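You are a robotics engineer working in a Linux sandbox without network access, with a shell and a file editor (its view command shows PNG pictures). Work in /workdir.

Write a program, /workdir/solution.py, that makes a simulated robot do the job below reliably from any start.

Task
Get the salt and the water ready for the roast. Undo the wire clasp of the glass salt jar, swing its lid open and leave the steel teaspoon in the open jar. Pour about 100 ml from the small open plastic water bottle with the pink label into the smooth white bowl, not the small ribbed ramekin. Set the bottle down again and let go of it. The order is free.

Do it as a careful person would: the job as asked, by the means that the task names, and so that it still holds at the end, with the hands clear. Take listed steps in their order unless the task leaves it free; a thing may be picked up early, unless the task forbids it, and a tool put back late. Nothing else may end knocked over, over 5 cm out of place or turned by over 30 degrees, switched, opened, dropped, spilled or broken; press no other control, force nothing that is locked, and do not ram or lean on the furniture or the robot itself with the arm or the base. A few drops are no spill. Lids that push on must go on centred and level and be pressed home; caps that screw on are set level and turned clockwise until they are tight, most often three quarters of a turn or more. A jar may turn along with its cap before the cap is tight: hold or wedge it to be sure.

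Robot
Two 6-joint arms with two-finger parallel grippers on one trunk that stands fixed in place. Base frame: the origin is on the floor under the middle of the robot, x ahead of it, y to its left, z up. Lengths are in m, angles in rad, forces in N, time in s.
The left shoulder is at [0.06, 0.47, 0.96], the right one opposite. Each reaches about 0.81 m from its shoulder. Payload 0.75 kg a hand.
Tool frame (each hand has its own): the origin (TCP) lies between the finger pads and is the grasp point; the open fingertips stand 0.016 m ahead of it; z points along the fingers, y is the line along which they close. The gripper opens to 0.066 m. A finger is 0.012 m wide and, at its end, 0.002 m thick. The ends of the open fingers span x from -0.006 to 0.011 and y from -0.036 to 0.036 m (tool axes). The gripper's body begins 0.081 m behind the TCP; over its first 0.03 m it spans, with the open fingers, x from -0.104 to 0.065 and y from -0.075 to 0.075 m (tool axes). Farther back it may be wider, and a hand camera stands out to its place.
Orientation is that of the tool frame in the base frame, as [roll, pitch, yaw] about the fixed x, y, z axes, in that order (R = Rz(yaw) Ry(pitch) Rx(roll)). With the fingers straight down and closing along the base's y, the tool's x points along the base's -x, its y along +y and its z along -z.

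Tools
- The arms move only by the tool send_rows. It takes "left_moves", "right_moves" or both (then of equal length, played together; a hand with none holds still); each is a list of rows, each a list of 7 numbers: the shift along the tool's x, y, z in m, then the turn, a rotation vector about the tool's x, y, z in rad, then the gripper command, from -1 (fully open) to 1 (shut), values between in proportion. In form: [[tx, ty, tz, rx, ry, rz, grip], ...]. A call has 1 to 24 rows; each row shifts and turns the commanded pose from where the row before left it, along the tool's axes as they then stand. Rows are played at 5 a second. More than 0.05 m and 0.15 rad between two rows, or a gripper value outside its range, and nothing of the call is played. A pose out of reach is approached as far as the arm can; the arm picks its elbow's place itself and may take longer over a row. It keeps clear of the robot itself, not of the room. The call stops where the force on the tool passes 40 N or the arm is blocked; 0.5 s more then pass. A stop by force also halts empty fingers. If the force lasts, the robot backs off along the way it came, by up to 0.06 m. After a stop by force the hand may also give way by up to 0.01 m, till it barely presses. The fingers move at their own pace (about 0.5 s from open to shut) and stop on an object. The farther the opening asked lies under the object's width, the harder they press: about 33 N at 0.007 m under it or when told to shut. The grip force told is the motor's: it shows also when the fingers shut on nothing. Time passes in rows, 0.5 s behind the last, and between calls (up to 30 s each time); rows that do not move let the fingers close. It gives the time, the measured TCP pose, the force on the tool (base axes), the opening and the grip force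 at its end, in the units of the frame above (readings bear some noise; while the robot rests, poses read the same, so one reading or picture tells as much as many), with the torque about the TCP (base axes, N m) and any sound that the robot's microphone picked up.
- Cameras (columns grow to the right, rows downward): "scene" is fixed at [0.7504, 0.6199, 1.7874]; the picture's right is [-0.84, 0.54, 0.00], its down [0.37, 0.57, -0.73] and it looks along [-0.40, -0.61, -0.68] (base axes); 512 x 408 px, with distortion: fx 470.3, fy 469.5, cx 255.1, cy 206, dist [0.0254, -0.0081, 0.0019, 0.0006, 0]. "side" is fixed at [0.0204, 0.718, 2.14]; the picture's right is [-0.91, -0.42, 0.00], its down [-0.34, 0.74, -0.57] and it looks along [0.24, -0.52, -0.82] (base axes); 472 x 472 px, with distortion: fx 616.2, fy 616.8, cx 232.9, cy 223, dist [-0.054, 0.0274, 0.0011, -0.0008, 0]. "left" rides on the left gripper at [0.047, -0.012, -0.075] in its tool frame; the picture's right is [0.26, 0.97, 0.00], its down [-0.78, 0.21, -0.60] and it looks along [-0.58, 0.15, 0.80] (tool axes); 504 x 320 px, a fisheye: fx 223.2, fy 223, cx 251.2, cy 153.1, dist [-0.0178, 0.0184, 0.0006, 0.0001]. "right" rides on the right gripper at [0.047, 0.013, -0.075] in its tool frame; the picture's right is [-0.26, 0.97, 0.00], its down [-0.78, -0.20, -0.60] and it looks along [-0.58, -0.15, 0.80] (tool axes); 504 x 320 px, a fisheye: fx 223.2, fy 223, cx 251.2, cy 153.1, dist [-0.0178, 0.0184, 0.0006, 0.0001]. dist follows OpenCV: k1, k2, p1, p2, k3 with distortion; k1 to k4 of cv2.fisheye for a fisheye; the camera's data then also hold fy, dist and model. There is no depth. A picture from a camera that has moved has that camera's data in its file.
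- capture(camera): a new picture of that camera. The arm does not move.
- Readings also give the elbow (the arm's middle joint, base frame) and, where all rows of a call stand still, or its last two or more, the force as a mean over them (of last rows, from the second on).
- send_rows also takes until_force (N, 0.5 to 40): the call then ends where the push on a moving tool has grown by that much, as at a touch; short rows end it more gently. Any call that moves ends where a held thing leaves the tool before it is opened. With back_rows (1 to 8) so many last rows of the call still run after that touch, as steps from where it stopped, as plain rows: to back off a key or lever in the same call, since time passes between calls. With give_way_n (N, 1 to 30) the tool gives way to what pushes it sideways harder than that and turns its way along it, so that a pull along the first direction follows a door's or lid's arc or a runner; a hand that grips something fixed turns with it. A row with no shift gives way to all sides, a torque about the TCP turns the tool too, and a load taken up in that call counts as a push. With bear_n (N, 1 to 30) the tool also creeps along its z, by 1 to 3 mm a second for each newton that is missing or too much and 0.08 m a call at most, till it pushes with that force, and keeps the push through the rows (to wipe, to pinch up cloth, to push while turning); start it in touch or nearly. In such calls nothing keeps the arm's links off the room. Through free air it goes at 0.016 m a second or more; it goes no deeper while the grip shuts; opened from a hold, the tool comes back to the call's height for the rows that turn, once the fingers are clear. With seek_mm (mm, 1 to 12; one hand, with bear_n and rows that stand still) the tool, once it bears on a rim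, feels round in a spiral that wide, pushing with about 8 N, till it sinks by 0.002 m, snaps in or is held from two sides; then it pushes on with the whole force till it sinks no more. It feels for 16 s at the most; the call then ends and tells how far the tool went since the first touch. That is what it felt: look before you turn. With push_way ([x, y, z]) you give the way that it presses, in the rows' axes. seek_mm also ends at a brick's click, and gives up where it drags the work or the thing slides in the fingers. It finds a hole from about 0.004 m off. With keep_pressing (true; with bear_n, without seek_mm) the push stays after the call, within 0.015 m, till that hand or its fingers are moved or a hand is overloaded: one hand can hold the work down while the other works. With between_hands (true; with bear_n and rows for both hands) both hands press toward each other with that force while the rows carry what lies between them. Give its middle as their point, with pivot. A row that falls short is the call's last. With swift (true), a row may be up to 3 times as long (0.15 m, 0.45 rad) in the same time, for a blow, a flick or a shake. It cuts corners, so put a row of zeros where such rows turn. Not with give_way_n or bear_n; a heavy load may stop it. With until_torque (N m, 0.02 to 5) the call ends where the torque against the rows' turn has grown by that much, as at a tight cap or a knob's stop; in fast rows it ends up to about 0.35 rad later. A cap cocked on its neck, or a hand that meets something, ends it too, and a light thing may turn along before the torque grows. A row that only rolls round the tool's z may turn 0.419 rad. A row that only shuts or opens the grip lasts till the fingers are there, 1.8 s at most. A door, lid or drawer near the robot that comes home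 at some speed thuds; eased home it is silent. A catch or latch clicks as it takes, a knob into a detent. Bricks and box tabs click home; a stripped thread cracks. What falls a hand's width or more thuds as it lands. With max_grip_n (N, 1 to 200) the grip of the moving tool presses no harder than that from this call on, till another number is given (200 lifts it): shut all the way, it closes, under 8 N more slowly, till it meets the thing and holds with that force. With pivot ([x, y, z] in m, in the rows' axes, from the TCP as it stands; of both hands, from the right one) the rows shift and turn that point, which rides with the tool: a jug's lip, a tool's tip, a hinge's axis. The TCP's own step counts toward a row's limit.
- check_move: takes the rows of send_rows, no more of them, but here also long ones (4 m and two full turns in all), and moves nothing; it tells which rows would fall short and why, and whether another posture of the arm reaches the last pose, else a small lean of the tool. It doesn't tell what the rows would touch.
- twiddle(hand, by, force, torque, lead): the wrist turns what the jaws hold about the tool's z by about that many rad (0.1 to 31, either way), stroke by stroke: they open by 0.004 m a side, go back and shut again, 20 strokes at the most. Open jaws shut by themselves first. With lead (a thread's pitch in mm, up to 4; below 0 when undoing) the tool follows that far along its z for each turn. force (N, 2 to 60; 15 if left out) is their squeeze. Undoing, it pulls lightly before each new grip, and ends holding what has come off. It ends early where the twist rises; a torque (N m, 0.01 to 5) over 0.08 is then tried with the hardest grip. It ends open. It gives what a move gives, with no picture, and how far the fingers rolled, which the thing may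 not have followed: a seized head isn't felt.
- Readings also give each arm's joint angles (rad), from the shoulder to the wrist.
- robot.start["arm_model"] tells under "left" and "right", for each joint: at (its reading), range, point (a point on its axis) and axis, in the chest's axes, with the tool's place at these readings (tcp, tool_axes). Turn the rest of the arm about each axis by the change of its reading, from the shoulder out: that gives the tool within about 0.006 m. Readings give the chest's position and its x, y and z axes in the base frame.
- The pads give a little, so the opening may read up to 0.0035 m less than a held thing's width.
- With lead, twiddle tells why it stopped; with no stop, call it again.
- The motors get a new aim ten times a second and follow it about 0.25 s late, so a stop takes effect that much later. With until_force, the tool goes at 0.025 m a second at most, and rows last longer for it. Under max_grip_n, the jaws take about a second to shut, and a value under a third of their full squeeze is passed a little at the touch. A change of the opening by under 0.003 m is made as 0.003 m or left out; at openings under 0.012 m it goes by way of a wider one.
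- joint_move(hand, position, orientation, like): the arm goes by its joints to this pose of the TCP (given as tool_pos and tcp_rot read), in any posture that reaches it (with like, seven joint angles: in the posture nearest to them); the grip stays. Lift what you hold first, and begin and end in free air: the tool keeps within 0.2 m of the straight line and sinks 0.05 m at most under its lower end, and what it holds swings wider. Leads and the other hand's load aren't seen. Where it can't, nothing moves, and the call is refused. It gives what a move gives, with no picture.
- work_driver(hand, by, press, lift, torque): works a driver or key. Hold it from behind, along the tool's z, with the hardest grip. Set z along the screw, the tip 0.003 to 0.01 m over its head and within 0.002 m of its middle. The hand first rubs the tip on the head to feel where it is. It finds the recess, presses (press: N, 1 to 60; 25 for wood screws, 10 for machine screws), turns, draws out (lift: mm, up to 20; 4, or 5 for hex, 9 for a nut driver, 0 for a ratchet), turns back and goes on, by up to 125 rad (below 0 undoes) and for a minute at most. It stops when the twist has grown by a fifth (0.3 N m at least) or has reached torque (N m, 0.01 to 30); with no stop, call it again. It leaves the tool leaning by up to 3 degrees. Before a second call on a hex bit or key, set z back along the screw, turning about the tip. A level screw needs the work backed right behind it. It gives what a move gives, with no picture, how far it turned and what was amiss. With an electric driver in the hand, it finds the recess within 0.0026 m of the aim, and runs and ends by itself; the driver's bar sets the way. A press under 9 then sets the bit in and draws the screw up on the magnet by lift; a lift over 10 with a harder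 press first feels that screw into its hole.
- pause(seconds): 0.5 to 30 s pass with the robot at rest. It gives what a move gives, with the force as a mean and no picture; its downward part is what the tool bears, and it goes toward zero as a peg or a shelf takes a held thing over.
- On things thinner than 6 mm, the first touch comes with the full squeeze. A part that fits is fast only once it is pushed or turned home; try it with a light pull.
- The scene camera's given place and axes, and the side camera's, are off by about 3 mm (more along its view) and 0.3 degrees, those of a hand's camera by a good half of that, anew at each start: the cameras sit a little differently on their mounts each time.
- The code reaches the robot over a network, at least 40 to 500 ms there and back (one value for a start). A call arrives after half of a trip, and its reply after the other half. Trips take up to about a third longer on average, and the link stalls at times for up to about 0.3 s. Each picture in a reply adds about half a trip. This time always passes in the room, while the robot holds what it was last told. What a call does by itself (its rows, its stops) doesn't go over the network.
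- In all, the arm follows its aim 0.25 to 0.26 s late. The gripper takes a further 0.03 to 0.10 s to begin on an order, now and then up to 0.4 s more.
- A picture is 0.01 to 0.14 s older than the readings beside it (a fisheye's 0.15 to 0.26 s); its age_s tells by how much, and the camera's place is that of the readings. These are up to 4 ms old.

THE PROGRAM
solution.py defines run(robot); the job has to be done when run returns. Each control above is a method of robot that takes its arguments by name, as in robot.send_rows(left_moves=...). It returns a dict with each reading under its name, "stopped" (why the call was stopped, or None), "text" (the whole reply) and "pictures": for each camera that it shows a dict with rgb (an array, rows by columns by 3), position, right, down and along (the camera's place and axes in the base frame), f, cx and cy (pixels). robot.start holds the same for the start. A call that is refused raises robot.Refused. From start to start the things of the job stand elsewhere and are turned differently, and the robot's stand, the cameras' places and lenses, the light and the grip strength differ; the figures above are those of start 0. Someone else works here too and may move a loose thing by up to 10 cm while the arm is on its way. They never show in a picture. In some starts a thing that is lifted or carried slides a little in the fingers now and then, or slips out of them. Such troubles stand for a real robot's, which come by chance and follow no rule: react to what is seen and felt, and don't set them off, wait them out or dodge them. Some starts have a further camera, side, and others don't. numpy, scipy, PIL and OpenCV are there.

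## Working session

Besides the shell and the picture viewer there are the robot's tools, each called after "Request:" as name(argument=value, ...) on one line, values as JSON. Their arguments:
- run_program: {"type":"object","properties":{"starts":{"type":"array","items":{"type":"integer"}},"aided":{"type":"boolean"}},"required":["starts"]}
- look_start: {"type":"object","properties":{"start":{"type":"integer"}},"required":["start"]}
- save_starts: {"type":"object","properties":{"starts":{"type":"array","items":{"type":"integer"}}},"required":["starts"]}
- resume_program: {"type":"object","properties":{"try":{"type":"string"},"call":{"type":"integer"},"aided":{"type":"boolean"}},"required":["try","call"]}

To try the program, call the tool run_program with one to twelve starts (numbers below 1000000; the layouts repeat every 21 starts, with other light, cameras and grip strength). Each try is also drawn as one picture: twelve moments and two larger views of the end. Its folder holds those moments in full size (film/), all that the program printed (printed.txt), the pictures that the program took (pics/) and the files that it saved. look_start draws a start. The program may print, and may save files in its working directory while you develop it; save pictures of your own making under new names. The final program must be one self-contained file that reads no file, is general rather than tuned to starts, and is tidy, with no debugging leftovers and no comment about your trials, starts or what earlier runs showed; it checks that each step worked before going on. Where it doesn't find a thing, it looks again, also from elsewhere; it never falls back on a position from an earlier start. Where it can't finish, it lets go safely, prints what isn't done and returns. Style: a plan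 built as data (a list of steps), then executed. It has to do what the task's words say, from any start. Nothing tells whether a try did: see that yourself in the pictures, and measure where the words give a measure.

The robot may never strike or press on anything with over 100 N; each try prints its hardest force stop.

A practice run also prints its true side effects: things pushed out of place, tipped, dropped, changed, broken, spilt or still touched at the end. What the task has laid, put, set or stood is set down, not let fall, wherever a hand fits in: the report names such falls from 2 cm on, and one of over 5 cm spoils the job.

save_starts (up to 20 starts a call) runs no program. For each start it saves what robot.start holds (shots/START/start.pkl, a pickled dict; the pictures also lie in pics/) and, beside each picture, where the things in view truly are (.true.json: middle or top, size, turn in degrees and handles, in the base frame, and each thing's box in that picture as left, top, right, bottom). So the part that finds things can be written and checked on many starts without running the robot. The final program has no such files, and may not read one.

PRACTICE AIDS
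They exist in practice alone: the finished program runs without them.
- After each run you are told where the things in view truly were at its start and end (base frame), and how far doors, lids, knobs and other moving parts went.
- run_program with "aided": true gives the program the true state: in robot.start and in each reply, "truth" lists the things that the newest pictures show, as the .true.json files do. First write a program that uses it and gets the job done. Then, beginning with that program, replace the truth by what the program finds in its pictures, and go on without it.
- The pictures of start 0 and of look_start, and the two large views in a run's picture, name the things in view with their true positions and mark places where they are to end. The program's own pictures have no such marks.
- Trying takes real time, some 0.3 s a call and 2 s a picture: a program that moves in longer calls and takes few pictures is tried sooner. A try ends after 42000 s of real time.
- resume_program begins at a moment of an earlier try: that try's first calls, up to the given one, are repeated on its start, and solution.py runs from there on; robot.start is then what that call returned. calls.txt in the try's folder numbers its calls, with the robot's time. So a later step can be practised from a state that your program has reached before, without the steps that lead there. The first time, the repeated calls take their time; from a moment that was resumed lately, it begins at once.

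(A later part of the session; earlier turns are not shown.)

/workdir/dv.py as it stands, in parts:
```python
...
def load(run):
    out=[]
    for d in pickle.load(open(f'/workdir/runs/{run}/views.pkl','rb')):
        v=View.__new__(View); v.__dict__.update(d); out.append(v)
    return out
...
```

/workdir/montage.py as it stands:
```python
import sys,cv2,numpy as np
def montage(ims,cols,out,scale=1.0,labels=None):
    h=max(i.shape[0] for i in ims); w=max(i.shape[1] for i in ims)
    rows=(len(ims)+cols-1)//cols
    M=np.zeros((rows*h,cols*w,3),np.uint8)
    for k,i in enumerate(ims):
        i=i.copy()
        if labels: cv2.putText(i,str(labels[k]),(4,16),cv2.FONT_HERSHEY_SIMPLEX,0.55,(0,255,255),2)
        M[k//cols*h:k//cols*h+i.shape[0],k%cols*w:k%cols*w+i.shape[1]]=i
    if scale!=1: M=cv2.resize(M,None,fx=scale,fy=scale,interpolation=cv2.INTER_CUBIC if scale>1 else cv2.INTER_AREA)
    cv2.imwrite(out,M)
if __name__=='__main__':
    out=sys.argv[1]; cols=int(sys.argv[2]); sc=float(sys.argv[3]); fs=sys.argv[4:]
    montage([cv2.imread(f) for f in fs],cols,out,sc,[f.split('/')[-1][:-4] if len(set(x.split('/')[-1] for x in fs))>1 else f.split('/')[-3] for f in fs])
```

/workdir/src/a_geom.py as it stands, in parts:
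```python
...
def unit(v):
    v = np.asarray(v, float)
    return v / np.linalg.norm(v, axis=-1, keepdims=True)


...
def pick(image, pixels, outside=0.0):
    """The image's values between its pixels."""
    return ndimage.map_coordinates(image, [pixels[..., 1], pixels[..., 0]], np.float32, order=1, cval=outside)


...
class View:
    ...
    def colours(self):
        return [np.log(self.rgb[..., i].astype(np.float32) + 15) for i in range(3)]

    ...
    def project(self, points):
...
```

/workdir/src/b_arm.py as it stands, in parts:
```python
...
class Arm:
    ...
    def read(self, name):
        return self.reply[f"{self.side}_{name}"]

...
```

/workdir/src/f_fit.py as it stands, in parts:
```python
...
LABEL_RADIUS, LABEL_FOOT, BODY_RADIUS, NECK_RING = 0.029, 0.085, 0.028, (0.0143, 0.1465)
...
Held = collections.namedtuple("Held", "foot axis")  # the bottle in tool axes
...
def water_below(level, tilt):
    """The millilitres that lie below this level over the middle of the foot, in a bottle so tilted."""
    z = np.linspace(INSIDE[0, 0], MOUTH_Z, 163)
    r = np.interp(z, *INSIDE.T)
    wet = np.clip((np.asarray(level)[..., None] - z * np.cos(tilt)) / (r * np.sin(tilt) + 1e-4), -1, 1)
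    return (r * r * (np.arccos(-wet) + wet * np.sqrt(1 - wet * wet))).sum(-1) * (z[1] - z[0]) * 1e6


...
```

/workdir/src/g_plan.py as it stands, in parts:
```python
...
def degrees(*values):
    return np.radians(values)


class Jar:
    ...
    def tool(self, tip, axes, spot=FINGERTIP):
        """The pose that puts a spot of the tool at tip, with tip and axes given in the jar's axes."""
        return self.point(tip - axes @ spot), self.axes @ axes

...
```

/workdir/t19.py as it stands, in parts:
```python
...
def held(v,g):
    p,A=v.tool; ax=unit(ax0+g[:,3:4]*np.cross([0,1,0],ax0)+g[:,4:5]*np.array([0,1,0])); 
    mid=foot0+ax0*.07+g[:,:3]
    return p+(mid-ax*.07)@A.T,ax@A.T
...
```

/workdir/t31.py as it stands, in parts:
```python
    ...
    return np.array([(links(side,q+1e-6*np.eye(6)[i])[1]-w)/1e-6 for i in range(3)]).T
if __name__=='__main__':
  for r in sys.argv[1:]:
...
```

```bash
cd /workdir && cat src/h_job.py src/i_water.py
```

```text
# ---------------------------------------------------------------- keeping track of things

# Places of the right hand's TCP over the counter, with the bearing and the tilt of its fingers.
SURVEY = [((0.30, -0.36, 1.18), 55, 10), ((0.42, -0.30, 1.18), 75, 25), ((0.40, -0.16, 1.18), 70, 25),
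          ((0.33, -0.20, 1.23), 45, 20), ((0.32, -0.08, 1.18), 30, 15), ((0.20, -0.08, 1.20), 10, 30),
          ((0.20, -0.22, 1.17), 35, 15), ((0.22, -0.34, 1.22), 25, 35)]

# For each thing: its height, how it is found and fitted, the least fit, and from where it is best seen.
Kind = collections.namedtuple("Kind", "z votes fit enough aim distance directions")
KINDS = {
    "bottle": Kind(TABLE, bottle_votes, fit_bottle, 0.27, 0.1, 0.22, [(42, -40), (42, 40)]),
    "bowl": Kind(BOWL_TOP, bowl_votes, fit_bowl, 0.22, -0.01, 0.27, [(55, -30), (55, 30)]),
    "jar": Kind(LID_RING_Z, jar_votes, fit_jar, 0.22, -0.005, 0.18, [(65, -100), (88, 0), (65, 100), (65, 0)]),
    "spoon": Kind(TABLE, None, fit_spoon, 0.2, 0.005, 0.2, [(55, -60), (80, 0), (55, 60)]),
}


def need(plan, what):
    if plan.path is None:
        raise Trouble(f"there is no free way to {what}")
    return plan


class Job:
    """The arms, and what is known of the things on the counter."""

    def __init__(self, robot):
        self.robot, self.room = robot, Room()
        self.arms = {side: Arm(robot, side) for side in SHOULDER}
        self.arm = self.arms["left"]
        self.overview = []
        self.places = {}
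        self.jar_yaw, self.clasp, self.lid = None, 0.0, 0.0
        self.load = None  # the name of what the working hand holds
        self.held = None  # and how it sits there
        self.full = self.left_over = None  # millilitres in the bottle at first and now

    @property
    def jar(self):
        return Jar(self.places["jar"], self.jar_yaw)

    def put(self, name, place):
        self.places[name] = place
        if name == "bottle":
            self.room.things[name] = bottle_posts(place)
        elif name == "bowl":
            self.room.things[name] = posts(place, BOWL_RADIUS, place[2])
        elif name == "jar" and self.jar_yaw is None:
            self.room.things[name] = posts(place, 0.064, place[2] + 0.015)
        elif name == "jar":
            self.jar.furnish(self.room, self.clasp, self.lid)

    def hand(self):
        """What the working hand fills of the room."""
        if self.load == "bottle":
            return dict(gap=0.056, load=bottle_balls(self.held), upright=self.held.axis)
        if self.load == "spoon":
            return dict(gap=0.006, load=spoon_balls(self.held))
        return {}

    def go(self, q):
        for stop in self.room.route(self.arm.side, self.arm.joints(), q, **self.hand()):
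            self.arm.swing(stop)

    def park(self):
        if np.abs(self.arm.joints() - PARKED).max() > 0.15:
            self.go(PARKED)

    def use(self, side):
        """Make this arm the working one, with the other out of the way."""
        if side != self.arm.side:
            self.park()
            self.arm = self.arms[side]
        return self.arm

    def fixed_views(self):
        return [View(self.robot.capture(camera=name)["pictures"][name], name)
                for name in ("scene", "side") if name in self.robot.start["pictures"]]

    def survey(self):
        """Pictures of the counter from high up, from the working hand."""
        arm, views = self.arm, []
        mirror = 1 if arm.side == "right" else -1
        for p, azimuth, tilt in SURVEY:
            axes = tilted(np.radians(azimuth) * mirror, np.radians(tilt))
            self.go(posture_near(arm.side, np.multiply(p, [1, mirror, 1]), axes, arm.joints(), 0.03))
            views.append(arm.look())
        return views

    def search(self, name, views, within=None):
        """Find a thing in the views, anywhere or within some way of its last place."""
        near = None if within is None else self.places[name]
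        if name == "spoon":
            place, _ = find_spoon(views, near, within)
        else:
            place = at_height(best_cell(pooled(views, KINDS[name].votes), near, within)[0], KINDS[name].z)
        self.put(name, place)

    def keep_track(self):
        """Ask the fixed cameras whether something that stands in the arms' way has been moved."""
        views = self.fixed_views()
        for name in ("bottle", "bowl", "jar"):
            if name != self.load and not (name == "jar" and self.lid):
                votes, last = pooled(views, KINDS[name].votes), self.places[name]
                (_, still), (place, best) = best_cell(votes, last, 0.03), best_cell(votes, last, 0.125)
                if best > max(1.6 * still, 0.25):
                    self.put(name, at_height(place, last[2]))

    def views_of(self, target, distance, directions, turn=0.0):
        """Pictures of a point from these elevations and bearings, in degrees from the arm's own side."""
        arm, views = self.arm, []
        for elevation, azimuth in np.radians(directions):
            q = self.room.viewpoint(arm.side, arm.joints(), target, distance, elevation,
                                    bearing(SHOULDER[arm.side] - target) + azimuth + turn)
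            if q is not None:
                self.go(q)
                views.append(arm.look())
        return views

    def locate(self, name):
        """Fit a thing in close views from the working hand, seeking it ever wider. Returns the views."""
        kind = KINDS[name]
        self.arm.set_grip(OPEN)
        for within, turn in ((0.13, 0.0), (0.25, 0.4), (None, -0.4), (0.13, 0.0)):
            self.keep_track()
            views = self.views_of(self.places[name][:3] + kind.aim * UP, kind.distance, kind.directions, turn)
            if views:
                place, score = kind.fit(views, np.r_[self.places[name][:2], kind.z, self.places[name][3:]])
                note("locate", name, place, score)
                if score > kind.enough:
                    self.put(name, place)
                    return views
            if turn or not views:
                views += self.survey()
                self.park()
            self.search(name, views + self.fixed_views(), within)
        raise Trouble(f"the {name} is not to be seen")

    def back_off(self):
        """Draw the hand straight away from what it is at, by the freest way."""
        arm = self.arm
        p, axes = arm.pose()
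        hand = {k: v for k, v in self.hand().items() if k != "upright"}
        ways = []
        for up, back in ((0.06, 0.0), (0.04, 0.04), (0.01, 0.06), (0.03, 0.015)):
            try:
                path = arm.path_through([(p + up * UP - back * axes[:, 2], axes)], 0.012)
                ways.append((np.minimum(self.room.clearance(arm.side, path, **hand), 0.03).mean(), len(ways), path))
            except Trouble:
                continue
        if ways:
            arm.play(max(ways)[2])


def look_round(job):
    """Calibrate both arms and find everything on the counter."""
    for side in job.arms:
        job.use(side)
    job.park()
    fixed, own = job.fixed_views(), {}
    for side, arm in job.arms.items():
        job.use(side)
        own[side] = job.survey()
        calibrate(arm, own[side])
    job.park()
    job.overview = fixed + own["left"] + own["right"]
    for name in ("jar", "bowl"):
        job.search(name, job.overview)
    for side, arm in job.arms.items():
        arm.offset[0] += waist_error(own[side], fixed, [(KINDS[name].votes, job.places[name]) for name in ("jar", "bowl")])
        for view in own[side]:
            arm.place(view)
    for name in KINDS:
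        job.search(name, job.overview)
    job.room.things["tray"] = tray_posts(job.overview)


# ---------------------------------------------------------------- the water

WANTED = 100.0
BOTTLE_GRIP, BOTTLE_GAPS = 12.0, (0.044, 0.059)


def other(side):
    return "left" if side == "right" else "right"


def plan_water(job, foot):
    """The arm and the tilt of its grip that best take the bottle from foot and pour."""
    def judge(how):
        side, tilt = how
        take = plan_bottle(job.room, side, foot, held_at(tilt))
        if take.path is None:
            return np.inf, None
        return take.cost + plan_pour(job.room, side, job.places["bowl"], held_at(tilt)).cost, take.path

    return cheapest([(abs(tilt - GRIP_TILTS[1]), (side, tilt)) for side in job.arms for tilt in GRIP_TILTS], judge)


def bottle_spots(job):
    """Bare spots for the bottle, each with a cost for standing near the jar, the spoon or the bowl."""
    spots = [at_height(spot, TABLE) for spot in bare_spots(job.overview, 0.042)]
    others = np.vstack([v for k, v in job.room.things.items() if k not in ("bottle", "counter")]
                       + [posts(job.places["spoon"], 0.06, TABLE + 0.2)])
    room = [apart(np.array([[*spot[:2], TABLE + 0.04, LABEL_RADIUS]]), others) for spot in spots]
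    return [(20 * max(0.08 - r, 0), spot) for r, spot in zip(room, spots) if r > 0.02]


def pass_bottle(job, taker):
    """Stand the bottle where the other arm can take it."""
    giver, foot = other(taker), job.places["bottle"]
    held = held_at(GRIP_TILTS[1])

    def judge(spot):
        take = plan_bottle(job.room, taker, spot, held)
        return (take.cost + plan_bottle(job.room, giver, spot, held).cost, take.path) if take.path else (np.inf, None)

    spot = need(cheapest([(cost + np.linalg.norm(spot - foot), spot) for cost, spot in bottle_spots(job)], judge),
                "pass the bottle on").how
    take_bottle(job, giver, GRIP_TILTS[1])
    stand_bottle(job, spot)


def take_bottle(job, side, tilt):
    arm, held = job.use(side), held_at(tilt)
    job.locate("bottle")
    plan = need(plan_bottle(job.room, side, job.places["bottle"], held), "take the bottle")
    job.go(plan.path[0])
    for stage, reach in ((0, 0.016), (1, 0.006)):
        arm.move(*bottle_poses(held, job.places["bottle"], plan.how)[stage], step=0.012)
        view = arm.look()
        foot, score = fit_bottle([view], job.places["bottle"], reach)
        note("bottle at hand", stage, foot, score)
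        if score < 0.25:
            raise Trouble("the bottle is no longer where it was seen")
        job.put("bottle", foot)
    _, (p, axes), raised = bottle_poses(held, foot, plan.how)
    arm.settle(p, axes)
    gap = arm.set_grip(SHUT, 8, max_grip_n=BOTTLE_GRIP)
    note("gap", gap)
    if not BOTTLE_GAPS[0] < gap < BOTTLE_GAPS[1]:
        raise Trouble("the fingers have not got the bottle")
    p, axes = arm.pose()
    job.load, job.held = "bottle", Held((foot - p) @ axes * [1, 0, 1], axes[2])
    del job.room.things["bottle"]
    arm.move(*raised, step=0.01, within=0.004)
    check_bottle(job)


def check_bottle(job):
    """See how the bottle sits in the hand now. Returns the picture."""
    view = job.arm.look()
    view.free[:] = 1
    held, score = fit_held(view, job.held)
    note("held", held.foot, held.axis, score)
    view.held = held
    if score < 0.25 or job.arm.read("finger_gap") < BOTTLE_GAPS[0]:
        raise Trouble("the bottle has slipped")
    job.held = held
    return view


def stand_bottle(job, foot):
    arm = job.arm
    plan = need(plan_bottle(job.room, arm.side, foot, job.held), "set the bottle down")
    job.go(plan.path[-1])
    arm.move(*holding(job.held, foot + 0.02 * UP, rot_z(plan.how)), step=0.012, within=0.003)
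    check_bottle(job)
    (back, axes), (p, _), _ = bottle_poses(job.held, foot, plan.how)
    arm.move(p + 0.006 * UP, axes, step=0.008)
    arm.follow([(p - 0.002 * UP, axes)], step=0.003, rest=2)
    arm.set_grip(OPEN, 5)
    job.load = None
    job.put("bottle", foot)
    arm.move(back, axes, step=0.012, within=0.004)
    foot, score = fit_bottle([arm.look()], foot, 0.016)
    note("stood", foot, score)
    if score < 0.25:
        raise Trouble("the bottle does not stand where it was set down")
    job.put("bottle", foot)


def fetch_bottle(job):
    if job.load == "bottle":
        return
    job.keep_track()
    plan = plan_water(job, job.places["bottle"])
    if plan.cost > 2.5:
        taker = min(job.arms, key=lambda side: np.linalg.norm(job.places["bowl"] - SHOULDER[side]))
        pass_bottle(job, taker)
        plan = plan_water(job, job.places["bottle"])
    side, tilt = need(plan, "take the bottle and pour").how
    job.use(side)
    job.locate("bowl")
    take_bottle(job, side, tilt)


def tip_bottle(job, how, tilts, **pace):
    stopped = job.arm.follow([pour_pose(job.held, job.places["bowl"], how, tilt) for tilt in tilts], **pace)
    if stopped:
        raise Trouble(f"the pouring hand was stopped: {stopped}")


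def pour_water(job):
    fetch_bottle(job)
    arm = job.arm
    job.keep_track()
    plan = need(plan_pour(job.room, arm.side, job.places["bowl"], job.held), "pour")
    note("pour", plan.cost, plan.how)
    job.go(plan.path[0])
    for t in degrees(0, 15, 30, 45):
        tip_bottle(job, plan.how, [t], rest=4); arm.learn(); check_bottle(job).tag='water'
    for end in degrees(82,88):
        tip_bottle(job, plan.how, degrees(55,65)); arm.learn()
        tip_bottle(job, plan.how, np.linspace(1.2,end,6), turn=.02, rest=1); arm.play([],rest=24); check_bottle(job).tag='pouring'; job.fixed_views()
        tip_bottle(job, plan.how, degrees(70,55))
        for t in degrees(30, 0):
            tip_bottle(job, plan.how, [t+.2,t], rest=4); arm.learn(); check_bottle(job).tag='water'


def set_bottle_down(job):
    if job.load != "bottle":
        return
    home, side = job.places["bottle"], job.arm.side
    job.keep_track()
    spots = [(0.0, home)] + [(0.5 + cost, spot) for cost, spot in bottle_spots(job)]
    stand_bottle(job, need(cheapest(spots, lambda spot: plan_bottle(job.room, side, spot, job.held)[:2]),
                           "set the bottle down").how)
```

```bash
cd /workdir && cat src/j_jar.py src/k_spoon.py src/l_run.py src/dev.py dv.py; cat x1.py; cat t19.py t32.py
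```

```text
# ---------------------------------------------------------------- the jar

def best_arm(job, planner):
    """The side whose arm does a move best."""
    plans = {side: planner(side) for side in job.arms}
    side = min(plans, key=lambda s: plans[s].cost + 0.3 * (s != job.arm.side))
    note("arms", {s: (p.cost, p.how) for s, p in plans.items()})
    return side, plans[side]


def read_clasp(views, jar):
    """The clasp's bearing and angle, and how clearly it shows."""
    (yaw, angle), score = climb(lambda g: clasp_score(views, jar.place, *g.T), [jar.yaw, 1.3], [0.2, 1.3], (11, 41), 2)
    return yaw, angle, score


def study_jar(job):
    """Fit the shut jar and its clasp in close views from the working hand."""
    views = job.locate("jar")
    if job.jar_yaw is None:
        yaw, score, rival = fit_clasp(views, job.places["jar"])
        note("clasp yaw", np.degrees(yaw), score, rival)
        job.jar_yaw = yaw
    top = job.jar.point(CLASP_PIVOT + [0.015, 0, 0.015])
    front = np.degrees(wrap(job.jar_yaw - bearing(SHOULDER[job.arm.side] - top)))
    views += job.views_of(top, 0.17, [(50, front - 60), (50, front + 60)])
    job.jar_yaw, job.clasp, score = read_clasp(views, job.jar)
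    note("clasp", np.degrees([job.jar_yaw, job.clasp]), score)
    job.put("jar", job.places["jar"])


def ready_at_jar(job, planner, what):
    """Bring the arm that does a move best to know the jar closely. Returns its plan."""
    side, _ = best_arm(job, planner)
    if side != job.arm.side:
        job.use(side)
        study_jar(job)
    return need(planner(side), what)


def spread_clasp(job):
    """Wedge the shut fingertips between lid and clasp and open them, so that the jar takes no push."""
    plan = ready_at_jar(job, lambda side: plan_spread(job.room, side, job.jar), "reach the clasp")
    arm = job.arm
    job.go(plan.path[0])
    wedge, spread, off = spread_poses(job.jar, *plan.how)
    arm.settle(*wedge[0])
    place, score = fit_jar([arm.look()], job.places["jar"], 0.008)
    note("jar at hand", place, score, place - job.places["jar"])
    arm.set_grip(SHUT, 5, max_grip_n=200)
    arm.move(*wedge[1], step=0.01, within=0.0008)
    arm.follow(wedge[2:], step=0.004, rest=2)
    note("wedged", arm.pose()[0] - wedge[-1][0], arm.read("contact_force"), arm.reply["stopped"])
    for gap, pose in zip(SPREAD_GAPS, spread):
        arm.grip = opening(gap)
        arm.follow([pose], rest=3)
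        note("spread", arm.read("finger_gap"), arm.pose()[0] - pose[0], arm.read("contact_force"), arm.reply["stopped"])
    arm.move(*off[0], step=0.012, within=0.005)


def sweep_clasp(job):
    """Push the loose clasp down, out of the lid's way."""
    plan = ready_at_jar(job, lambda side: plan_sweep(job.room, side, job.jar, job.clasp - 0.45), "push the clasp down")
    arm = job.arm
    job.go(plan.path[0])
    above, *arc, off, away = sweep_poses(job.jar, *plan.how)
    arm.set_grip(SHUT, 5)
    arm.settle(*above)
    arm.move(*arc[0], step=0.008)
    arm.follow(arc[1:], step=0.005)
    note("swept", arm.pose()[0] - arc[-1][0], arm.read("contact_force"), arm.reply["stopped"])
    arm.follow([off, away], step=0.01)


def undo_clasp(job):
    job.use(min(job.arms, key=lambda side: np.linalg.norm(job.places["jar"] - SHOULDER[side])))
    study_jar(job)
    if job.clasp < np.radians(40):
        spread_clasp(job)
        study_jar(job)
    if job.clasp < np.radians(40):
        raise Trouble("the clasp is still shut")
    if job.clasp < np.radians(95):
        sweep_clasp(job)
        study_jar(job)


def open_lid(job):
    plan = ready_at_jar(job, lambda side: plan_hook(job.room, side, job.jar), "reach the lid")
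    arm = job.arm
    job.go(plan.path[0])
    enter, lift, leave = hook_poses(job.jar, *plan.how)
    arm.settle(*enter[0])
    place, score = fit_jar([arm.look()], job.places["jar"], 0.008)
    note("jar at hand", place, score, place - job.places["jar"])
    arm.set_grip(opening(HOOK_GAP))
    arm.move(*enter[1], step=0.01, within=0.0008)
    arm.follow(enter[2:], step=0.005)
    note("under", arm.pose()[0] - enter[-1][0], arm.read("contact_force"), arm.reply["stopped"])
    arm.follow(lift, step=0.008, turn=0.07, rest=3)
    note("lifted", arm.pose()[0] - lift[-1][0], arm.read("contact_force"), arm.reply["stopped"])
    arm.follow(leave, step=0.01)
    job.lid = LID_OPEN
    job.put("jar", job.places["jar"])
    arm.set_grip(OPEN)
    for v in job.views_of(job.jar.point(MOUTH), 0.22, KINDS["jar"].directions): v.tag='open'
    job.park()
    for v in job.fixed_views(): v.tag='open'


# ---------------------------------------------------------------- the spoon

def take_spoon(job, how, path):
    arm, spoon = job.arm, job.places["spoon"]
    job.go(path[0])
    arm.settle(*pinch_poses(spoon, *how)[0])
    place, score = fit_spoon([arm.look()], spoon, 0.006)
    note("spoon at hand", place, score, place - spoon)
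    spoon = place
    over, (p, axes), raised = pinch_poses(spoon, *how)
    arm.set_grip(opening(SPOON_GAP))
    arm.move(p + 0.008 * UP, axes, step=0.01, within=0.0008)
    arm.follow([(p - 0.002 * UP, axes)], step=0.003, rest=2)
    note("down", arm.pose()[0] - p, arm.read("contact_force"), arm.reply["stopped"])
    gap = arm.set_grip(SHUT, 6, max_grip_n=200)
    job.load, job.held = "spoon", spoon_in_hand(spoon, arm.pose())
    arm.move(*raised, step=0.01, within=0.005)
    note("gap", gap, arm.read("finger_gap"))
    arm.look().tag='spoon held'


def stand_spoon(job):
    side, _ = best_arm(job, lambda side: plan_pinch(job.room, side, job.places["spoon"], job.jar))
    arm = job.use(side)
    for v in job.views_of(job.jar.point(MOUTH), 0.22, KINDS["jar"].directions): v.tag='open'
    job.locate("spoon")
    plan = need(plan_pinch(job.room, side, job.places["spoon"], job.jar), "take the spoon")
    take_spoon(job, plan.how, plan.path)
    plan = need(plan_stand(job.room, side, job.jar, job.held), "stand the spoon in the jar")
    note("stand", plan.cost, plan.how)
    job.go(plan.path[0])
    (over, mouth, down), away = stand_poses(job.held, job.jar, *plan.how)
    arm.settle(*over)
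    arm.look().tag='spoon over'
    arm.move(*mouth, step=0.01)
    arm.follow([down], step=0.005, rest=2)
    note("in", arm.pose()[0] - down[0], arm.read("contact_force"), arm.reply["stopped"])
    arm.look().tag='spoon in'
    arm.set_grip(opening(LET_GO_GAP), 5)
    job.load = None
    arm.move(*away, step=0.01, within=0.005)
    job.room.things["spoon"] = posts(job.places["jar"], 0.08, job.places["jar"][2] + 0.05)
    arm.set_grip(OPEN)
    for v in job.views_of(job.jar.point(MOUTH), 0.25, KINDS["jar"].directions): v.tag='spoon stood'


# ---------------------------------------------------------------- the plan

def clear_hands(job):
    job.park()


Step = collections.namedtuple("Step", "name do tries needs")
PLAN = [
    Step("look round the counter", look_round, 2, None),
    Step("pour 100 ml of water into the white bowl", pour_water, 1, look_round),
    Step("set the bottle down", set_bottle_down, 1, look_round),
    Step("undo the clasp", undo_clasp, 1, look_round),
    Step("swing the lid open", open_lid, 1, undo_clasp),
    Step("leave the teaspoon in the jar", stand_spoon, 1, open_lid),
    Step("take the hands away", clear_hands, 2, None),
]


def recover(job):
    if job.load is None:
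        job.arm.set_grip(max(OPEN, min(job.arm.grip, opening(SPOON_GAP))))
    job.back_off()


def run(robot):
    job, done = Job(robot), {None}
    for step in PLAN:
        trouble = "an earlier step is not done"
        for _ in range(step.tries if step.needs in done else 0):
            try:
                note("STEP", step.name)
                step.do(job)
                done.add(step.do)
                break
            except (Trouble, robot.Refused) as error:
                trouble = error
                note("TROUBLE", error)
                recover(job)
        if step.do not in done:
            print(f"Not done: {step.name} ({trouble}).")


# ================= DEV HOOKS (never in the final file)
import pickle, time, traceback
np.set_printoptions(precision=4, suppress=True, linewidth=200)
LOG=[]; FORCES=[]; TR={}; NOTES=[]; CALLS=[0]; SIM=[0]
NAMES={'salt jar':'jar','water bottle':'bottle','white bowl':'bowl','teaspoon':'spoon','wire clasp':'clasp','salt jar lid':'lid'}
def fmt(x):
    if isinstance(x,(float,np.floating)): return '%.3f'%x
    if isinstance(x,np.ndarray): return '['+' '.join('%.4g'%round(float(v),4) for v in x.ravel())+']'
    if isinstance(x,dict): return '{'+' '.join(f'{k}:{fmt(v)}' for k,v in x.items())+'}'
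    if isinstance(x,(tuple,list)): return '('+' '.join(fmt(v) for v in x)+')'
    return str(x)
def note(*a): NOTES.append('%d v%d t%.0f '%(CALLS[0],len(LOG),SIM[0])+' '.join(fmt(x) for x in a))
class Spy:
    def __init__(s,robot): s.r=robot; s.start=robot.start; s.Refused=robot.Refused; s.see(robot.start)
    def see(s,rep):
        SIM[0]=rep.get('time',SIM[0])
        for t in rep.get('truth') or []:
            n=NAMES.get(t['name'])
            if n:
                now=np.array([*t['centre'],t.get('yaw') or 0,t.get('tilt') or 0]) if n not in('clasp','lid') else np.array([float(t['now'])])
                if n not in TR or (np.abs(now-TR[n])>([.002,.002,.002,3,2] if len(now)>1 else 2)).any():
                    if not(n=='bottle' and now[2]>.98): note('   truth',n,now)
                    TR[n]=now
    def __getattr__(s,k):
        f=getattr(s.r,k)
        def call(**kw):
            try: rep=f(**kw)
            except s.Refused as e: note('   REFUSED',k,str(e)[:150]); raise
            CALLS[0]+=1; s.see(rep)
            if 'left_joint angles' in rep:
                for side in('left','right'):
                    if kw.get('hand')==side or side+'_moves' in kw: FORCES.append((side,np.delete(np.array(rep[side+'_joint angles']),2)*JOINT_SIGN[side],np.r_[rep[side+'_contact_force'],rep[side+'_moment']],bool(rep['stopped']),rep[side+'_grasp_force'],CALLS[0]))
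            if rep.get('stopped'): note('   STOP',rep['stopped'][:70],FORCES[-1][1:3])
            for l in rep['text'].split('\n'):
                if 'heard' in l: note('   ',l)
            return rep
        return call
_vi=View.__init__
def _init(self,*a,**k):
    _vi(self,*a,**k); self.tag=''; self.truth=dict(TR); self.call=CALLS[0]; LOG.append(self)
View.__init__=_init
_run=run
def run(robot):
    t0=time.process_time()
    try: _run(Spy(robot))
    except Exception: NOTES.append(traceback.format_exc()); print(traceback.format_exc()[-600:])
    note('cpu',time.process_time()-t0)
    open('notes.txt','w').write('\n'.join(NOTES)+'\n')
    pickle.dump(FORCES,open('forces.pkl','wb'))
    pickle.dump([{k:(tuple(x) if isinstance(x,tuple) else x) for k,x in v.__dict__.items() if k not in('shade','colours','pink','wires')} for v in LOG],open('views.pkl','wb'))
import sys,glob,re
src=''.join(open(f).read() for f in sorted(glob.glob('/workdir/src/[a-y]_*.py')))
exec(compile(src,'src','exec'))
import pickle
from montage import montage
np.set_printoptions(precision=4,suppress=True,linewidth=170)
def load(run):
    out=[]
    for d in pickle.load(open(f'/workdir/runs/{run}/views.pkl','rb')):
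        v=View.__new__(View); v.__dict__.update(d); out.append(v)
    return out
def tr(v,name):
    for t in v.truth or []:
        if t['name']==name: return t
def virtual(v,target,size=0.2,px=400,up=UP):
    """upright perspective crop around target; returns image and a projector"""
    z=unit(target-v.p); x=unit(np.cross(z,up)); y=np.cross(z,x); d=np.linalg.norm(target-v.p)
    g=(np.arange(px)-px/2+.5)*size/px
    P=target+g[None,:,None]*x+g[:,None,None]*y
    u=v.project(P).astype(np.float32)
    im=cv2.remap(np.ascontiguousarray(v.rgb[...,::-1]),u[...,0],u[...,1],cv2.INTER_CUBIC)
    def pr(X):
        w=np.asarray(X)-v.p; return np.stack([w@x,w@y],-1)/(w@z)[...,None]*d*px/size+px/2-.5
    return im,pr
def poly(im,u,col=(0,255,0),closed=True): cv2.polylines(im,[np.int32(u*16)],closed,col,1,cv2.LINE_AA,4)
def dots(im,u,col=(0,0,255),r=2):
    for p in np.reshape(u,(-1,2)): cv2.circle(im,tuple(np.int32(p*16)),r*16,col,-1,cv2.LINE_AA,4)
import json
def pic(run,i):
    f=glob.glob(f'/workdir/runs/{run}/pics/%03d_*.png'%i)[0]; d=json.load(open(f[:-3]+'json')); d['rgb']=cv2.imread(f)[...,::-1]
    return View(d,f[:-4].split('_')[-1])
def shot(s):
    d=pickle.load(open(f'/workdir/shots/{s}/start.pkl','rb')); return {k:View(p,k) for k,p in d['pictures'].items()},d
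RUNS=['015_start19']+['016_start%d'%s for s in range(106,116)]
def truths(V):
    T={}
    for v in V:
        for t in v.truth or []: T[t['name']]=t
    return T
def pic_arm(run,i,offset,mount=np.zeros(6),like=None):
    v=pic(run,i); m=1 if v.name=='right' else -1
    C=np.array([[-0.2588*m,0.9659,0],[-0.777,-0.208*m,-0.594],[-0.574,-0.154*m,0.804]]).T; u,_,vt=np.linalg.svd(C); C=u@vt
    if 'ref' not in pic_arm.__dict__:
        d=shot(0)[1]; pic_arm.ref={}
        for s in('left','right'):
            w=View(d['pictures'][s],s); A=Rotation.from_euler('xyz',d[s+'_tcp_rot']).as_matrix(); pic_arm.ref[s]=((w.p-d[s+'_tool_pos'])@A,A.T@w.axes)
    e,C=pic_arm.ref[v.name]; A=v.axes@C.T; p=v.p-A@e
    v.joints=posture_near(v.name,p,A,np.zeros(6) if like is None else like); v.p,v.axes=true_camera(v,offset,mount); v.tool=forward(v.name,v.joints+offset)
    return v
BOTTLE_GRIP=200
PLAN=PLAN[:3]+PLAN[-1:]
from t17 import *
print([(t,round(float(water_kept(np.radians(t))))) for t in (0,50,60,65,70,72,74,76,78,80,82,84,86,88,90,92)])
off=np.array([0,.0009,.0007,-.0004,.0283,.0654])
I=[45,48,55,62,69,72,82,92,102,107,112,117,122,127,132,137,147,151]
V=[pic_arm('014_start14',i,off) for i in I]
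O=[pic_arm('014_start14',i,off) for i in (38,45,158)]
sh=mount_shift(O); print(sh); V=[pic_arm('014_start14',i,off,np.r_[sh,0,0,0]) for i in I]
p,A=V[1].tool; foot0=(np.array([.475,.311,.89])-p)@A; ax0=A[2]; print(foot0,ax0)
ims=[];maps=[]
def held(v,g):
    p,A=v.tool; ax=unit(ax0+g[:,3:4]*np.cross([0,1,0],ax0)+g[:,4:5]*np.array([0,1,0])); 
    mid=foot0+ax0*.07+g[:,:3]
    return p+(mid-ax*.07)@A.T,ax@A.T
def gradient_map(v,foot,axis,vols):
    tilt=np.arccos(axis[2]); lv=np.linspace(-.03,.17,200); level=np.interp(vols,water_below(lv,tilt),lv)
    t=v.p-foot; t=t-axis*(t@axis); limb=np.arccos(.028/np.linalg.norm(t)); t=unit(t); s=np.cross(axis,t)
    a=limb*np.linspace(-.9,.9,60)[:,None]; rad=.0275*(np.cos(a)*t+np.sin(a)*s)
    z=(level[:,None]-rad[:,2])/axis[2]; P=foot+rad+z[...,None]*axis
    return P,(z>.008)&(z<.083)
for i,v in zip(I,V):
    sc=lambda g,ap:bottle_score(v,*held(v,g),ap,False)
    g,s=fit(lambda g,ap:sc(np.c_[g,np.zeros((len(g),2))],ap),np.zeros(3),[.012,.012,.012])
    g,s=climb(lambda g:sc(g,.0005),np.r_[g,0,0],[.002,.002,.002,.06,.03],5,4)
    foot,axis=[x[0] for x in held(v,g[None])]
    print(i,(g[:3]*1e3).round(1),np.degrees(g[3:]).round(1),'%.2f'%s,'tilt %.1f'%np.degrees(np.arccos(axis[2])))
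    im=np.ascontiguousarray(v.rgb[...,::-1]); draw_bottle(im,v.project,foot,axis,v.p); ims.append(im[:,130:400])
    vols=np.arange(20,260,.5); P,ok=gradient_map(v,foot,axis,vols); u=v.project(P)
    m=pick(v.shade,u)*ok; m=np.uint8(np.clip((m-np.median(m[m>0]))*220+128,0,255))*ok
    m=cv2.cvtColor(cv2.resize(np.uint8(m),(85,480))[::-1],8)
    for q in range(40,260,20): cv2.line(m,(0,480-(q-20)*2),(5,480-(q-20)*2),(0,0,255) if q%100==0 else (0,255,0),1)
    maps.append(m)
montage(ims[:6],6,'v/a.png',1,I); montage(maps,18,'v/b.png',1,I)
cv2.imwrite('v/a.png',np.vstack([cv2.imread('v/a.png')[:,:1530],cv2.imread('v/b.png')]))
from dv import *
rows=[]
for r in sys.argv[1:]:
    V=[v for v in load(r) if v.tag=='water']; ims=[]
    for k in (0,2,3,5,7):
        if k>=len(V): ims.append(np.zeros((300,300,3),np.uint8)); continue
        v=V[k]; p,A=v.tool; foot,axis=p+A@v.held[0],A@v.held[1]
        im=np.ascontiguousarray(v.rgb[:300,100:400,::-1][::-1,::-1]); cv2.putText(im,'%s %.0f'%(r[-2:],np.degrees(np.arccos(axis[2]))),(4,14),0,.5,(0,0,255),1); ims.append(im)
    rows.append(np.hstack(ims))
cv2.imwrite('v/a.png',np.vstack(rows))
```

```bash
cd /workdir && cat > t33.py <<'EOF'
from dv import *
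def line_points(v,foot,axis,vols,n=48):
    tilt=np.arccos(axis[2]); lv=np.linspace(-.03,.17,200); level=np.interp(vols,water_below(lv,tilt),lv)
    t=v.p-foot; t=t-axis*(t@axis); limb=np.arccos(.028/np.linalg.norm(t)); t=unit(t); s=np.cross(axis,t)
    a=limb*np.linspace(-.9,.9,n)[:,None]; rad=.0275*(np.cos(a)*t+np.sin(a)*s)
    z=(level[:,None]-rad[:,2])/axis[2]; P=foot+rad+z[...,None]*axis
    return P,(z>.008)&(z<.083)
if __name__=='__main__':
    rows=[]
    for r in sys.argv[1:]:
        V=[v for v in load(r) if v.tag=='water']; maps=[]
        for v in V:
            p,A=v.tool; foot,axis=p+A@v.held[0],A@v.held[1]
            vols=np.arange(20,250,1.); P,ok=line_points(v,foot,axis,vols,150); u=v.project(P)
            m=np.dstack([pick(c,u) for c in v.colours[::-1]])
            m=np.uint8(np.clip((m-np.median(m[ok]))*200+128,0,255))*np.where(ok,1,.6)[...,None]
            m=np.ascontiguousarray(np.uint8(m)[::-1])
            for q in range(40,250,20): cv2.line(m,(0,230-(q-20)),(5,230-(q-20)),(0,0,255) if q%100==0 else (0,255,0),1)
            cv2.putText(m,'%s %.0f'%(r[-2:],np.degrees(np.arccos(axis[2]))),(8,224),0,.4,(0,0,255),1)
            maps.append(m)
        maps+=[maps[0]*0]*(8-len(maps)); rows.append(np.hstack(maps))
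    cv2.imwrite('v/a.png',np.vstack(rows))
EOF
python3 t33.py 018_start3 018_start11 018_start17 018_start20 019_start7 2>&1 | tail -3
```

```text
(no output)
```

View /workdir/v/a.png

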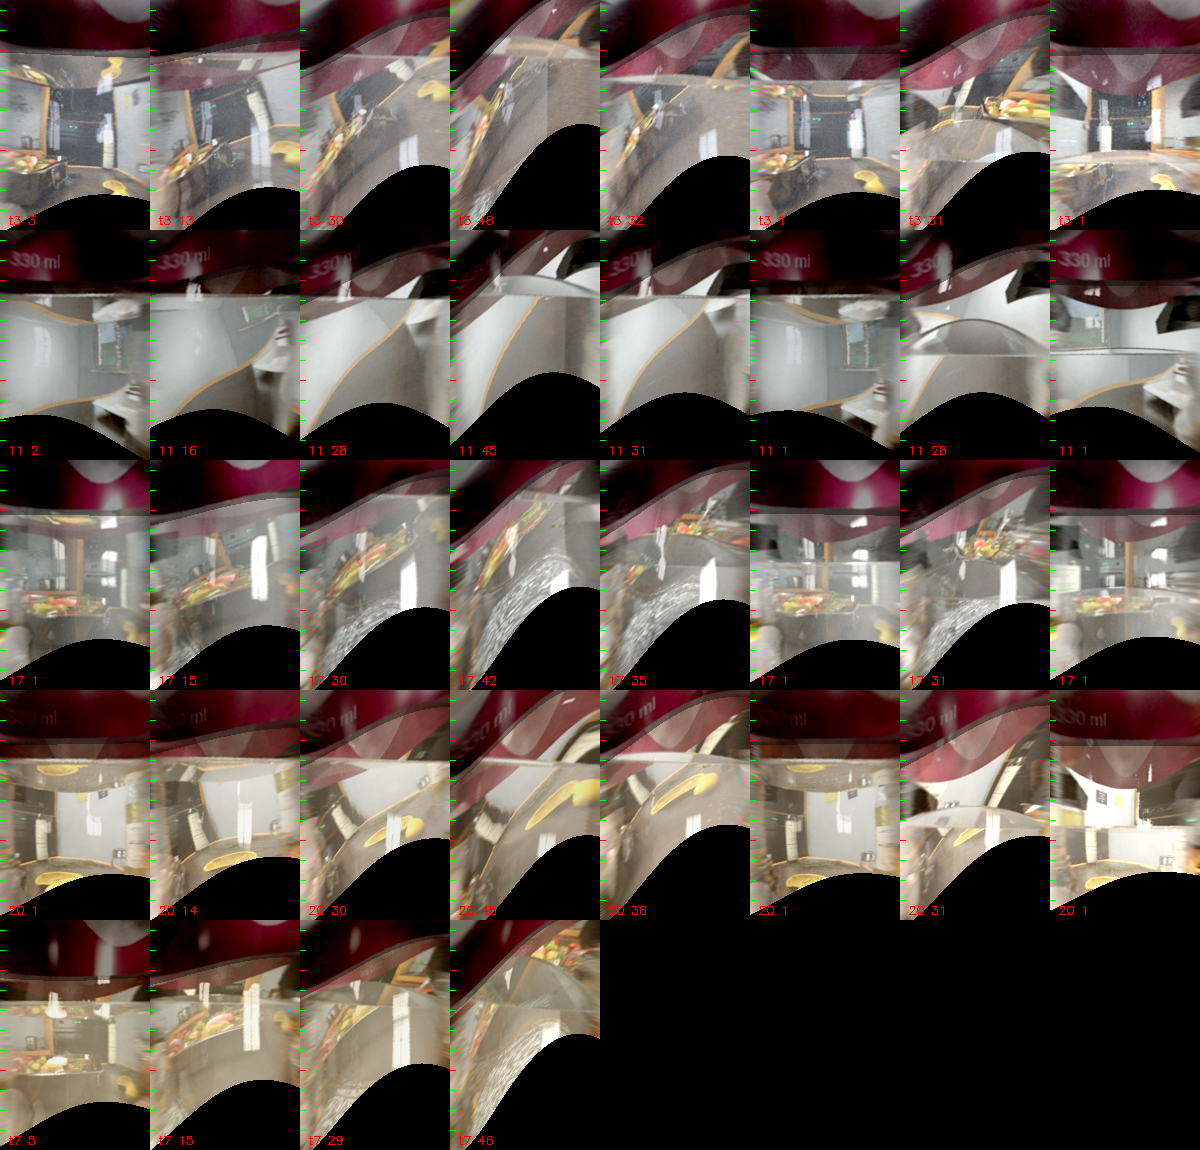

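```bash
cd /workdir && cat > t34.py <<'EOF'
from dv import *
VOLUMES=np.arange(20.,261.)
def line_scores(view,held):
    p,axes=view.tool; foot,axis=p+axes@held.foot,axes@held.axis
    toward=view.p-foot; toward=toward-axis*(toward@axis)
    arc=np.arccos(BODY_RADIUS/np.linalg.norm(toward))*np.linspace(-.85,.85,48)[:,None]
    toward=unit(toward); aside=np.cross(axis,toward)
    out=(BODY_RADIUS-.0005)*(np.cos(arc)*toward+np.sin(arc)*aside)
    levels=np.linspace(-.03,.17,201); level=np.interp(VOLUMES,water_below(levels,np.arccos(axis[2])),levels)
    best=[]
    for lean in np.linspace(-.05,.05,9):
        z=(level[:,None]+lean*out@aside-out[:,2])/axis[2]
        wall=lambda up: foot+out+(z+up/axis[2])[...,None]*axis
        clear=(z>.012)&(z<LABEL_FOOT-.003)
        c=[np.array([pick(k,view.project(wall(up))) for k in view.colours]) for up in (-.0018,-.0006,.0006,.0018)]
        d=[np.linalg.norm(c[i+1]-c[i],axis=0) for i in range(3)]
        e=(d[1]-(d[0]+d[2])/2)/(d[1]+(d[0]+d[2])/2+.08)
        best.append((e*clear).sum(1)/(clear.sum(1)+8))
    return np.max(best,0),clear.mean(1)
if __name__=='__main__':
    rows=[]
    for r in sys.argv[1:]:
        A=load(r); V=[v for v in A if v.tag=='water']
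        S=[line_scores(v,Held(*v.held)) for v in V]
        print(r,[(int(VOLUMES[s.argmax()]),round(float(s.max()),2),round(float(s[np.abs(VOLUMES-VOLUMES[s.argmax()])>10].max()),2)) for s,c in S])
        print('   pouring tilts',[round(float(np.degrees(np.arccos((v.tool[1]@v.held[1])[2]))),1) for v in A if v.tag=='pouring'])
EOF
python3 t34.py 018_start3 018_start11 018_start17 018_start20 019_start7 018_start0 018_start7 2>&1 | tail -30 | cut -c1-250
```

```text
018_start3 [(54, 0.15, 0.13), (196, 0.52, 0.18), (195, 0.38, 0.18), (193, 0.23, 0.21), (174, 0.36, 0.22), (170, 0.53, 0.23), (97, 0.19, 0.13), (59, 0.27, 0.24)]
   pouring tilts [78.9, 88.1]
018_start11 [(187, 0.52, 0.22), (185, 0.33, 0.17), (182, 0.42, 0.17), (183, 0.41, 0.2), (184, 0.31, 0.19), (185, 0.52, 0.23), (125, 0.36, 0.23), (125, 0.24, 0.21)]
   pouring tilts [81.9, 86.7]
018_start17 [(69, 0.17, 0.16), (193, 0.2, 0.19), (216, 0.49, 0.21), (217, 0.32, 0.21), (143, 0.3, 0.21), (148, 0.34, 0.18), (105, 0.24, 0.11), (70, 0.19, 0.18)]
   pouring tilts [82.2, 88.2]
018_start20 [(181, 0.61, 0.36), (182, 0.61, 0.25), (180, 0.43, 0.14), (179, 0.36, 0.12), (188, 0.37, 0.26), (181, 0.58, 0.32), (112, 0.3, 0.17), (67, 0.32, 0.32)]
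   pouring tilts [75.5, 88.5]
019_start7 [(168, 0.51, 0.24), (180, 0.2, 0.19), (164, 0.25, 0.22), (131, 0.18, 0.14)]
   pouring tilts [81.3]
018_start0 [(185, 0.47, 0.2), (185, 0.41, 0.15), (185, 0.34, 0.07), (204, 0.27, 0.22), (168, 0.27, 0.19), (172, 0.34, 0.15)]
   pouring tilts [80.6, 87.9]
018_start7 [(175, 0.2, 0.17)]
   pouring tilts []
```

```bash
cd /workdir && cat t31.py | head -40; grep -h "STOP" runs/01[789]*/notes.txt | cut -c1-230; ls runs | tail -12; cat t25.py | head -30; cat t28.py | head -30; cat t23.py | head -30
```

```text
from dv import *
def jac(side,q):
    w=links(side,q)[1]
    return np.array([(links(side,q+1e-6*np.eye(6)[i])[1]-w)/1e-6 for i in range(3)]).T
if __name__=='__main__':
  for r in sys.argv[1:]:
    F=pickle.load(open(f'runs/{r}/forces.pkl','rb'))
    T=np.array([jac(s,q).T@w[:3] for s,q,w,*_ in F]); print(r,len(F),'|tau| median',np.median(np.abs(T),0).round(2),'90%',np.percentile(np.abs(T),90,axis=0).round(2),'max',np.abs(T).max(0).round(2))
    for k in np.argsort([f[1][2] for f in F])[:36:3]: print('  ',F[k][5],F[k][1].round(2),'%.0f N'%np.linalg.norm(F[k][2][:3]),T[k].round(2),F[k][2][3:],F[k][3])
143 v47 t165    STOP stopped in row 9 (right hand): the force on the tool passed its limit at 40 N (the readings are from after the stop); the commanded pose is now the measured one
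377 v96 t567    STOP stopped in row 1 (left hand): the force on the tool passed its limit at 40 N (the readings are from after the stop); the commanded pose is now the measured one
182 v60 t248    STOP stopped (left hand): the force on the tool passed its limit at 40 N (the readings are from after the stop); the commanded pose is now the measured one
120 v36 t133    STOP stopped in row 8 (left hand): the held thing left the tool; the commanded pose is now the measured one
128 v38 t143    STOP stopped in row 3 (left hand): the force on the tool passed its limit at 40 N (the readings are from after the stop); the commanded pose is now the measured one
132 v42 t151    STOP stopped in row 8 (left hand): the force on the tool passed its limit a ([-0.464 0.874 0.66 -1.066 1.541 0.45] [-3 1.7 -2 -0.12 0.08 -0.1])
016_start114
016_start115
016_start116
017_start14
018_start0
018_start11
018_start17
018_start20
018_start3
018_start7
019_start0
019_start7
from t23 import *
for s in range(21):
    room,jar,foot,bowl,sp=world(s); t=time.time(); out='%2d'%s
    for side in('left','right'):
        rows=[]
        for tl in GRIP_TILTS:
            h=held_at(tl); a=plan_bottle(room,side,foot,h); b=plan_pour(room,side,bowl,h)
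            rows.append((a,b))
        out+=' | '+side[0]+' '+' '.join('%4.1f/%4.1f'%(a.cost,b.cost) for a,b in rows)
        a,b=min(rows,key=lambda r:r[1].cost)
        out+=' '+(str(np.r_[np.degrees(b.how[:2]),np.array(b.how[2:])*1e3].round().astype(int)) if b.path else '')
    print(out,'%.1fs'%(time.time()-t),flush=True)
from t23 import *
for s in map(int,sys.argv[1:]):
    room,jar,foot,bowl,sp=world(s); t=time.time(); out='%2d'%s
    jar.furnish(room,CLASP_DOWN,LID_OPEN)
    for side in('left','right'):
        p=plan_pinch(room,side,sp,jar); out+=' | '+side[0]+f(p,3)
        if p.path:
            q=plan_stand(room,side,jar,spoon_in_hand(sp,pinch_poses(sp,*p.how)[1])); out+=' st '+f(q,3)+(' %.3f'%q.how[3] if q.path else '')
    print(out,'%.1fs'%(time.time()-t),flush=True)
from dv import *
from lay import things
import time
#tray_posts([v for v in load(RUNS[k]) if v.tag in('survey','parked')]) for k in (0,1)]
#(t),t[:,0].min(),t[:,0].max(),t[:,1].max()) for t in TR])
def world(s):
    T=things(s); room=Room(); V,d=shot(s); room.things['tray']=tray_posts([V[k] for k in('scene','side') if k in V])
    jar=Jar(at_height(T['salt jar']['centre'],1.036),np.radians(T['salt jar']['yaw']-90)); foot=at_height(T['water bottle']['centre'],.89); bowl=at_height(T['white bowl']['centre'],BOWL_TOP)
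    sp=np.r_[T['teaspoon']['centre'][:2],.89,np.radians(T['teaspoon']['yaw'])]
    jar.furnish(room,0,0); room.things['bottle']=bottle_posts(foot); room.things['bowl']=posts(bowl,BOWL_RADIUS,BOWL_TOP)
    return room,jar,foot,bowl,sp
def f(p,n=4): return '  -  '+' '*(5*n) if p.path is None else '%4.1f '%p.cost+''.join('%5.0f'%np.degrees(x) for x in np.atleast_1d(p.how)[:n])
if __name__=='__main__':
  for s in range(21):
    room,jar,foot,bowl,sp=world(s); t=time.time(); out='%2d'%s
    def best(fn,n=4,k=0):
        P={side:fn(side) for side in('left','right')}; b=min(P,key=lambda s:P[s].cost); o='left' if b=='right' else 'right'
        return ' | %s '%b[0]+f(P[b]._replace(how=P[b].how and P[b].how[k:]),n)+' (%.1f)'%P[o].cost
    out+=best(lambda side:plan_spread(room,side,jar),3)
    out+=best(lambda side:plan_sweep(room,side,jar,.75),4,1)
    jar.furnish(room,CLASP_DOWN,0)
    out+=best(lambda side:plan_hook(room,side,jar))
    jar.furnish(room,CLASP_DOWN,LID_OPEN)
    out+=best(lambda side:plan_pinch(room,side,sp,jar),3)
    print(out,'%.1fs'%(time.time()-t),flush=True)
```

```bash
cd /workdir && cat > t35.py <<'EOF'
from dv import *
F=[f for r in glob.glob('runs/*/forces.pkl') for f in pickle.load(open(r,'rb'))]
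q3=np.array([f[1][2] for f in F]); N=np.array([np.linalg.norm(f[2][:3]) for f in F])
for a in np.arange(.3,2.4,.1):
    m=(q3>=a)&(q3<a+.1)
    if m.any(): print('%.1f n=%d median %.0f 90%% %.0f max %.0f'%(a,m.sum(),np.median(N[m]),np.percentile(N[m],90),N[m].max()))
for r in('018_start0','018_start17','018_start11'): print(r); print(''.join(l[:140]+'\n' for l in open(f'runs/{r}/notes.txt').read().split('\n') if any(k in l for k in('pour (','STOP','TROUBLE',' pour '))))
EOF
python3 t35.py; sed -n 136,146p runs/018_start0/calls.txt | cut -c1-200
```

```text
0.3 n=2 median 6 90% 7 max 7
0.5 n=3 median 33 90% 35 max 35
0.6 n=9 median 28 90% 32 max 32
0.7 n=7 median 16 90% 33 max 34
0.8 n=3 median 28 90% 31 max 32
0.9 n=24 median 23 90% 27 max 28
1.0 n=14 median 23 90% 27 max 28
1.1 n=16 median 20 90% 25 max 27
1.2 n=1 median 25 90% 25 max 25
1.3 n=15 median 16 90% 22 max 23
1.4 n=3 median 20 90% 21 max 21
1.5 n=21 median 16 90% 18 max 19
1.6 n=1 median 15 90% 15 max 15
1.7 n=34 median 12 90% 14 max 17
1.8 n=2 median 10 90% 11 max 11
1.9 n=3 median 10 90% 15 max 16
2.0 n=7 median 10 90% 15 max 15
2.1 n=4 median 11 90% 15 max 15
2.2 n=10 median 12 90% 15 max 15
018_start0
61 v20 t48 STEP pour 100 ml of water into the white bowl
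113 v35 t111 pour 0.901 (5.585 1.222 0.015 0.015)
143 v47 t165    STOP stopped in row 9 (right hand): the force on the tool passed its limit at 40 N (the readings are from after the stop); t
143 v47 t165 TROUBLE the pouring hand was stopped: stopped in row 9 (right hand): the force on the tool passed its limit at 40 N (the readin

018_start17
60 v20 t62 STEP pour 100 ml of water into the white bowl
108 v35 t130 pour 0.459 (5.934 -1.222 0.015 0)
182 v60 t248    STOP stopped (left hand): the force on the tool passed its limit at 40 N (the readings are from after the stop); the command
182 v60 t248 TROUBLE the left arm was stopped on its way: stopped (left hand): the force on the tool passed its limit at 40 N (the readings 

018_start11
61 v20 t72 STEP pour 100 ml of water into the white bowl
166 v44 t235 pour 0.563 (1.920 -0.873 0.015 0)
377 v96 t567    STOP stopped in row 1 (left hand): the force on the tool passed its limit at 40 N (the readings are from after the stop); th

136 151.1 s send_rows
137 154.3 s send_rows
138 159.6 s send_rows
139 159.7 s capture
140 160.0 s capture
141 160.1 s capture
142 162.5 s send_rows
143 164.8 s send_rows
144 166.4 s send_rows
145 166.5 s capture
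146 166.5 s capture
```

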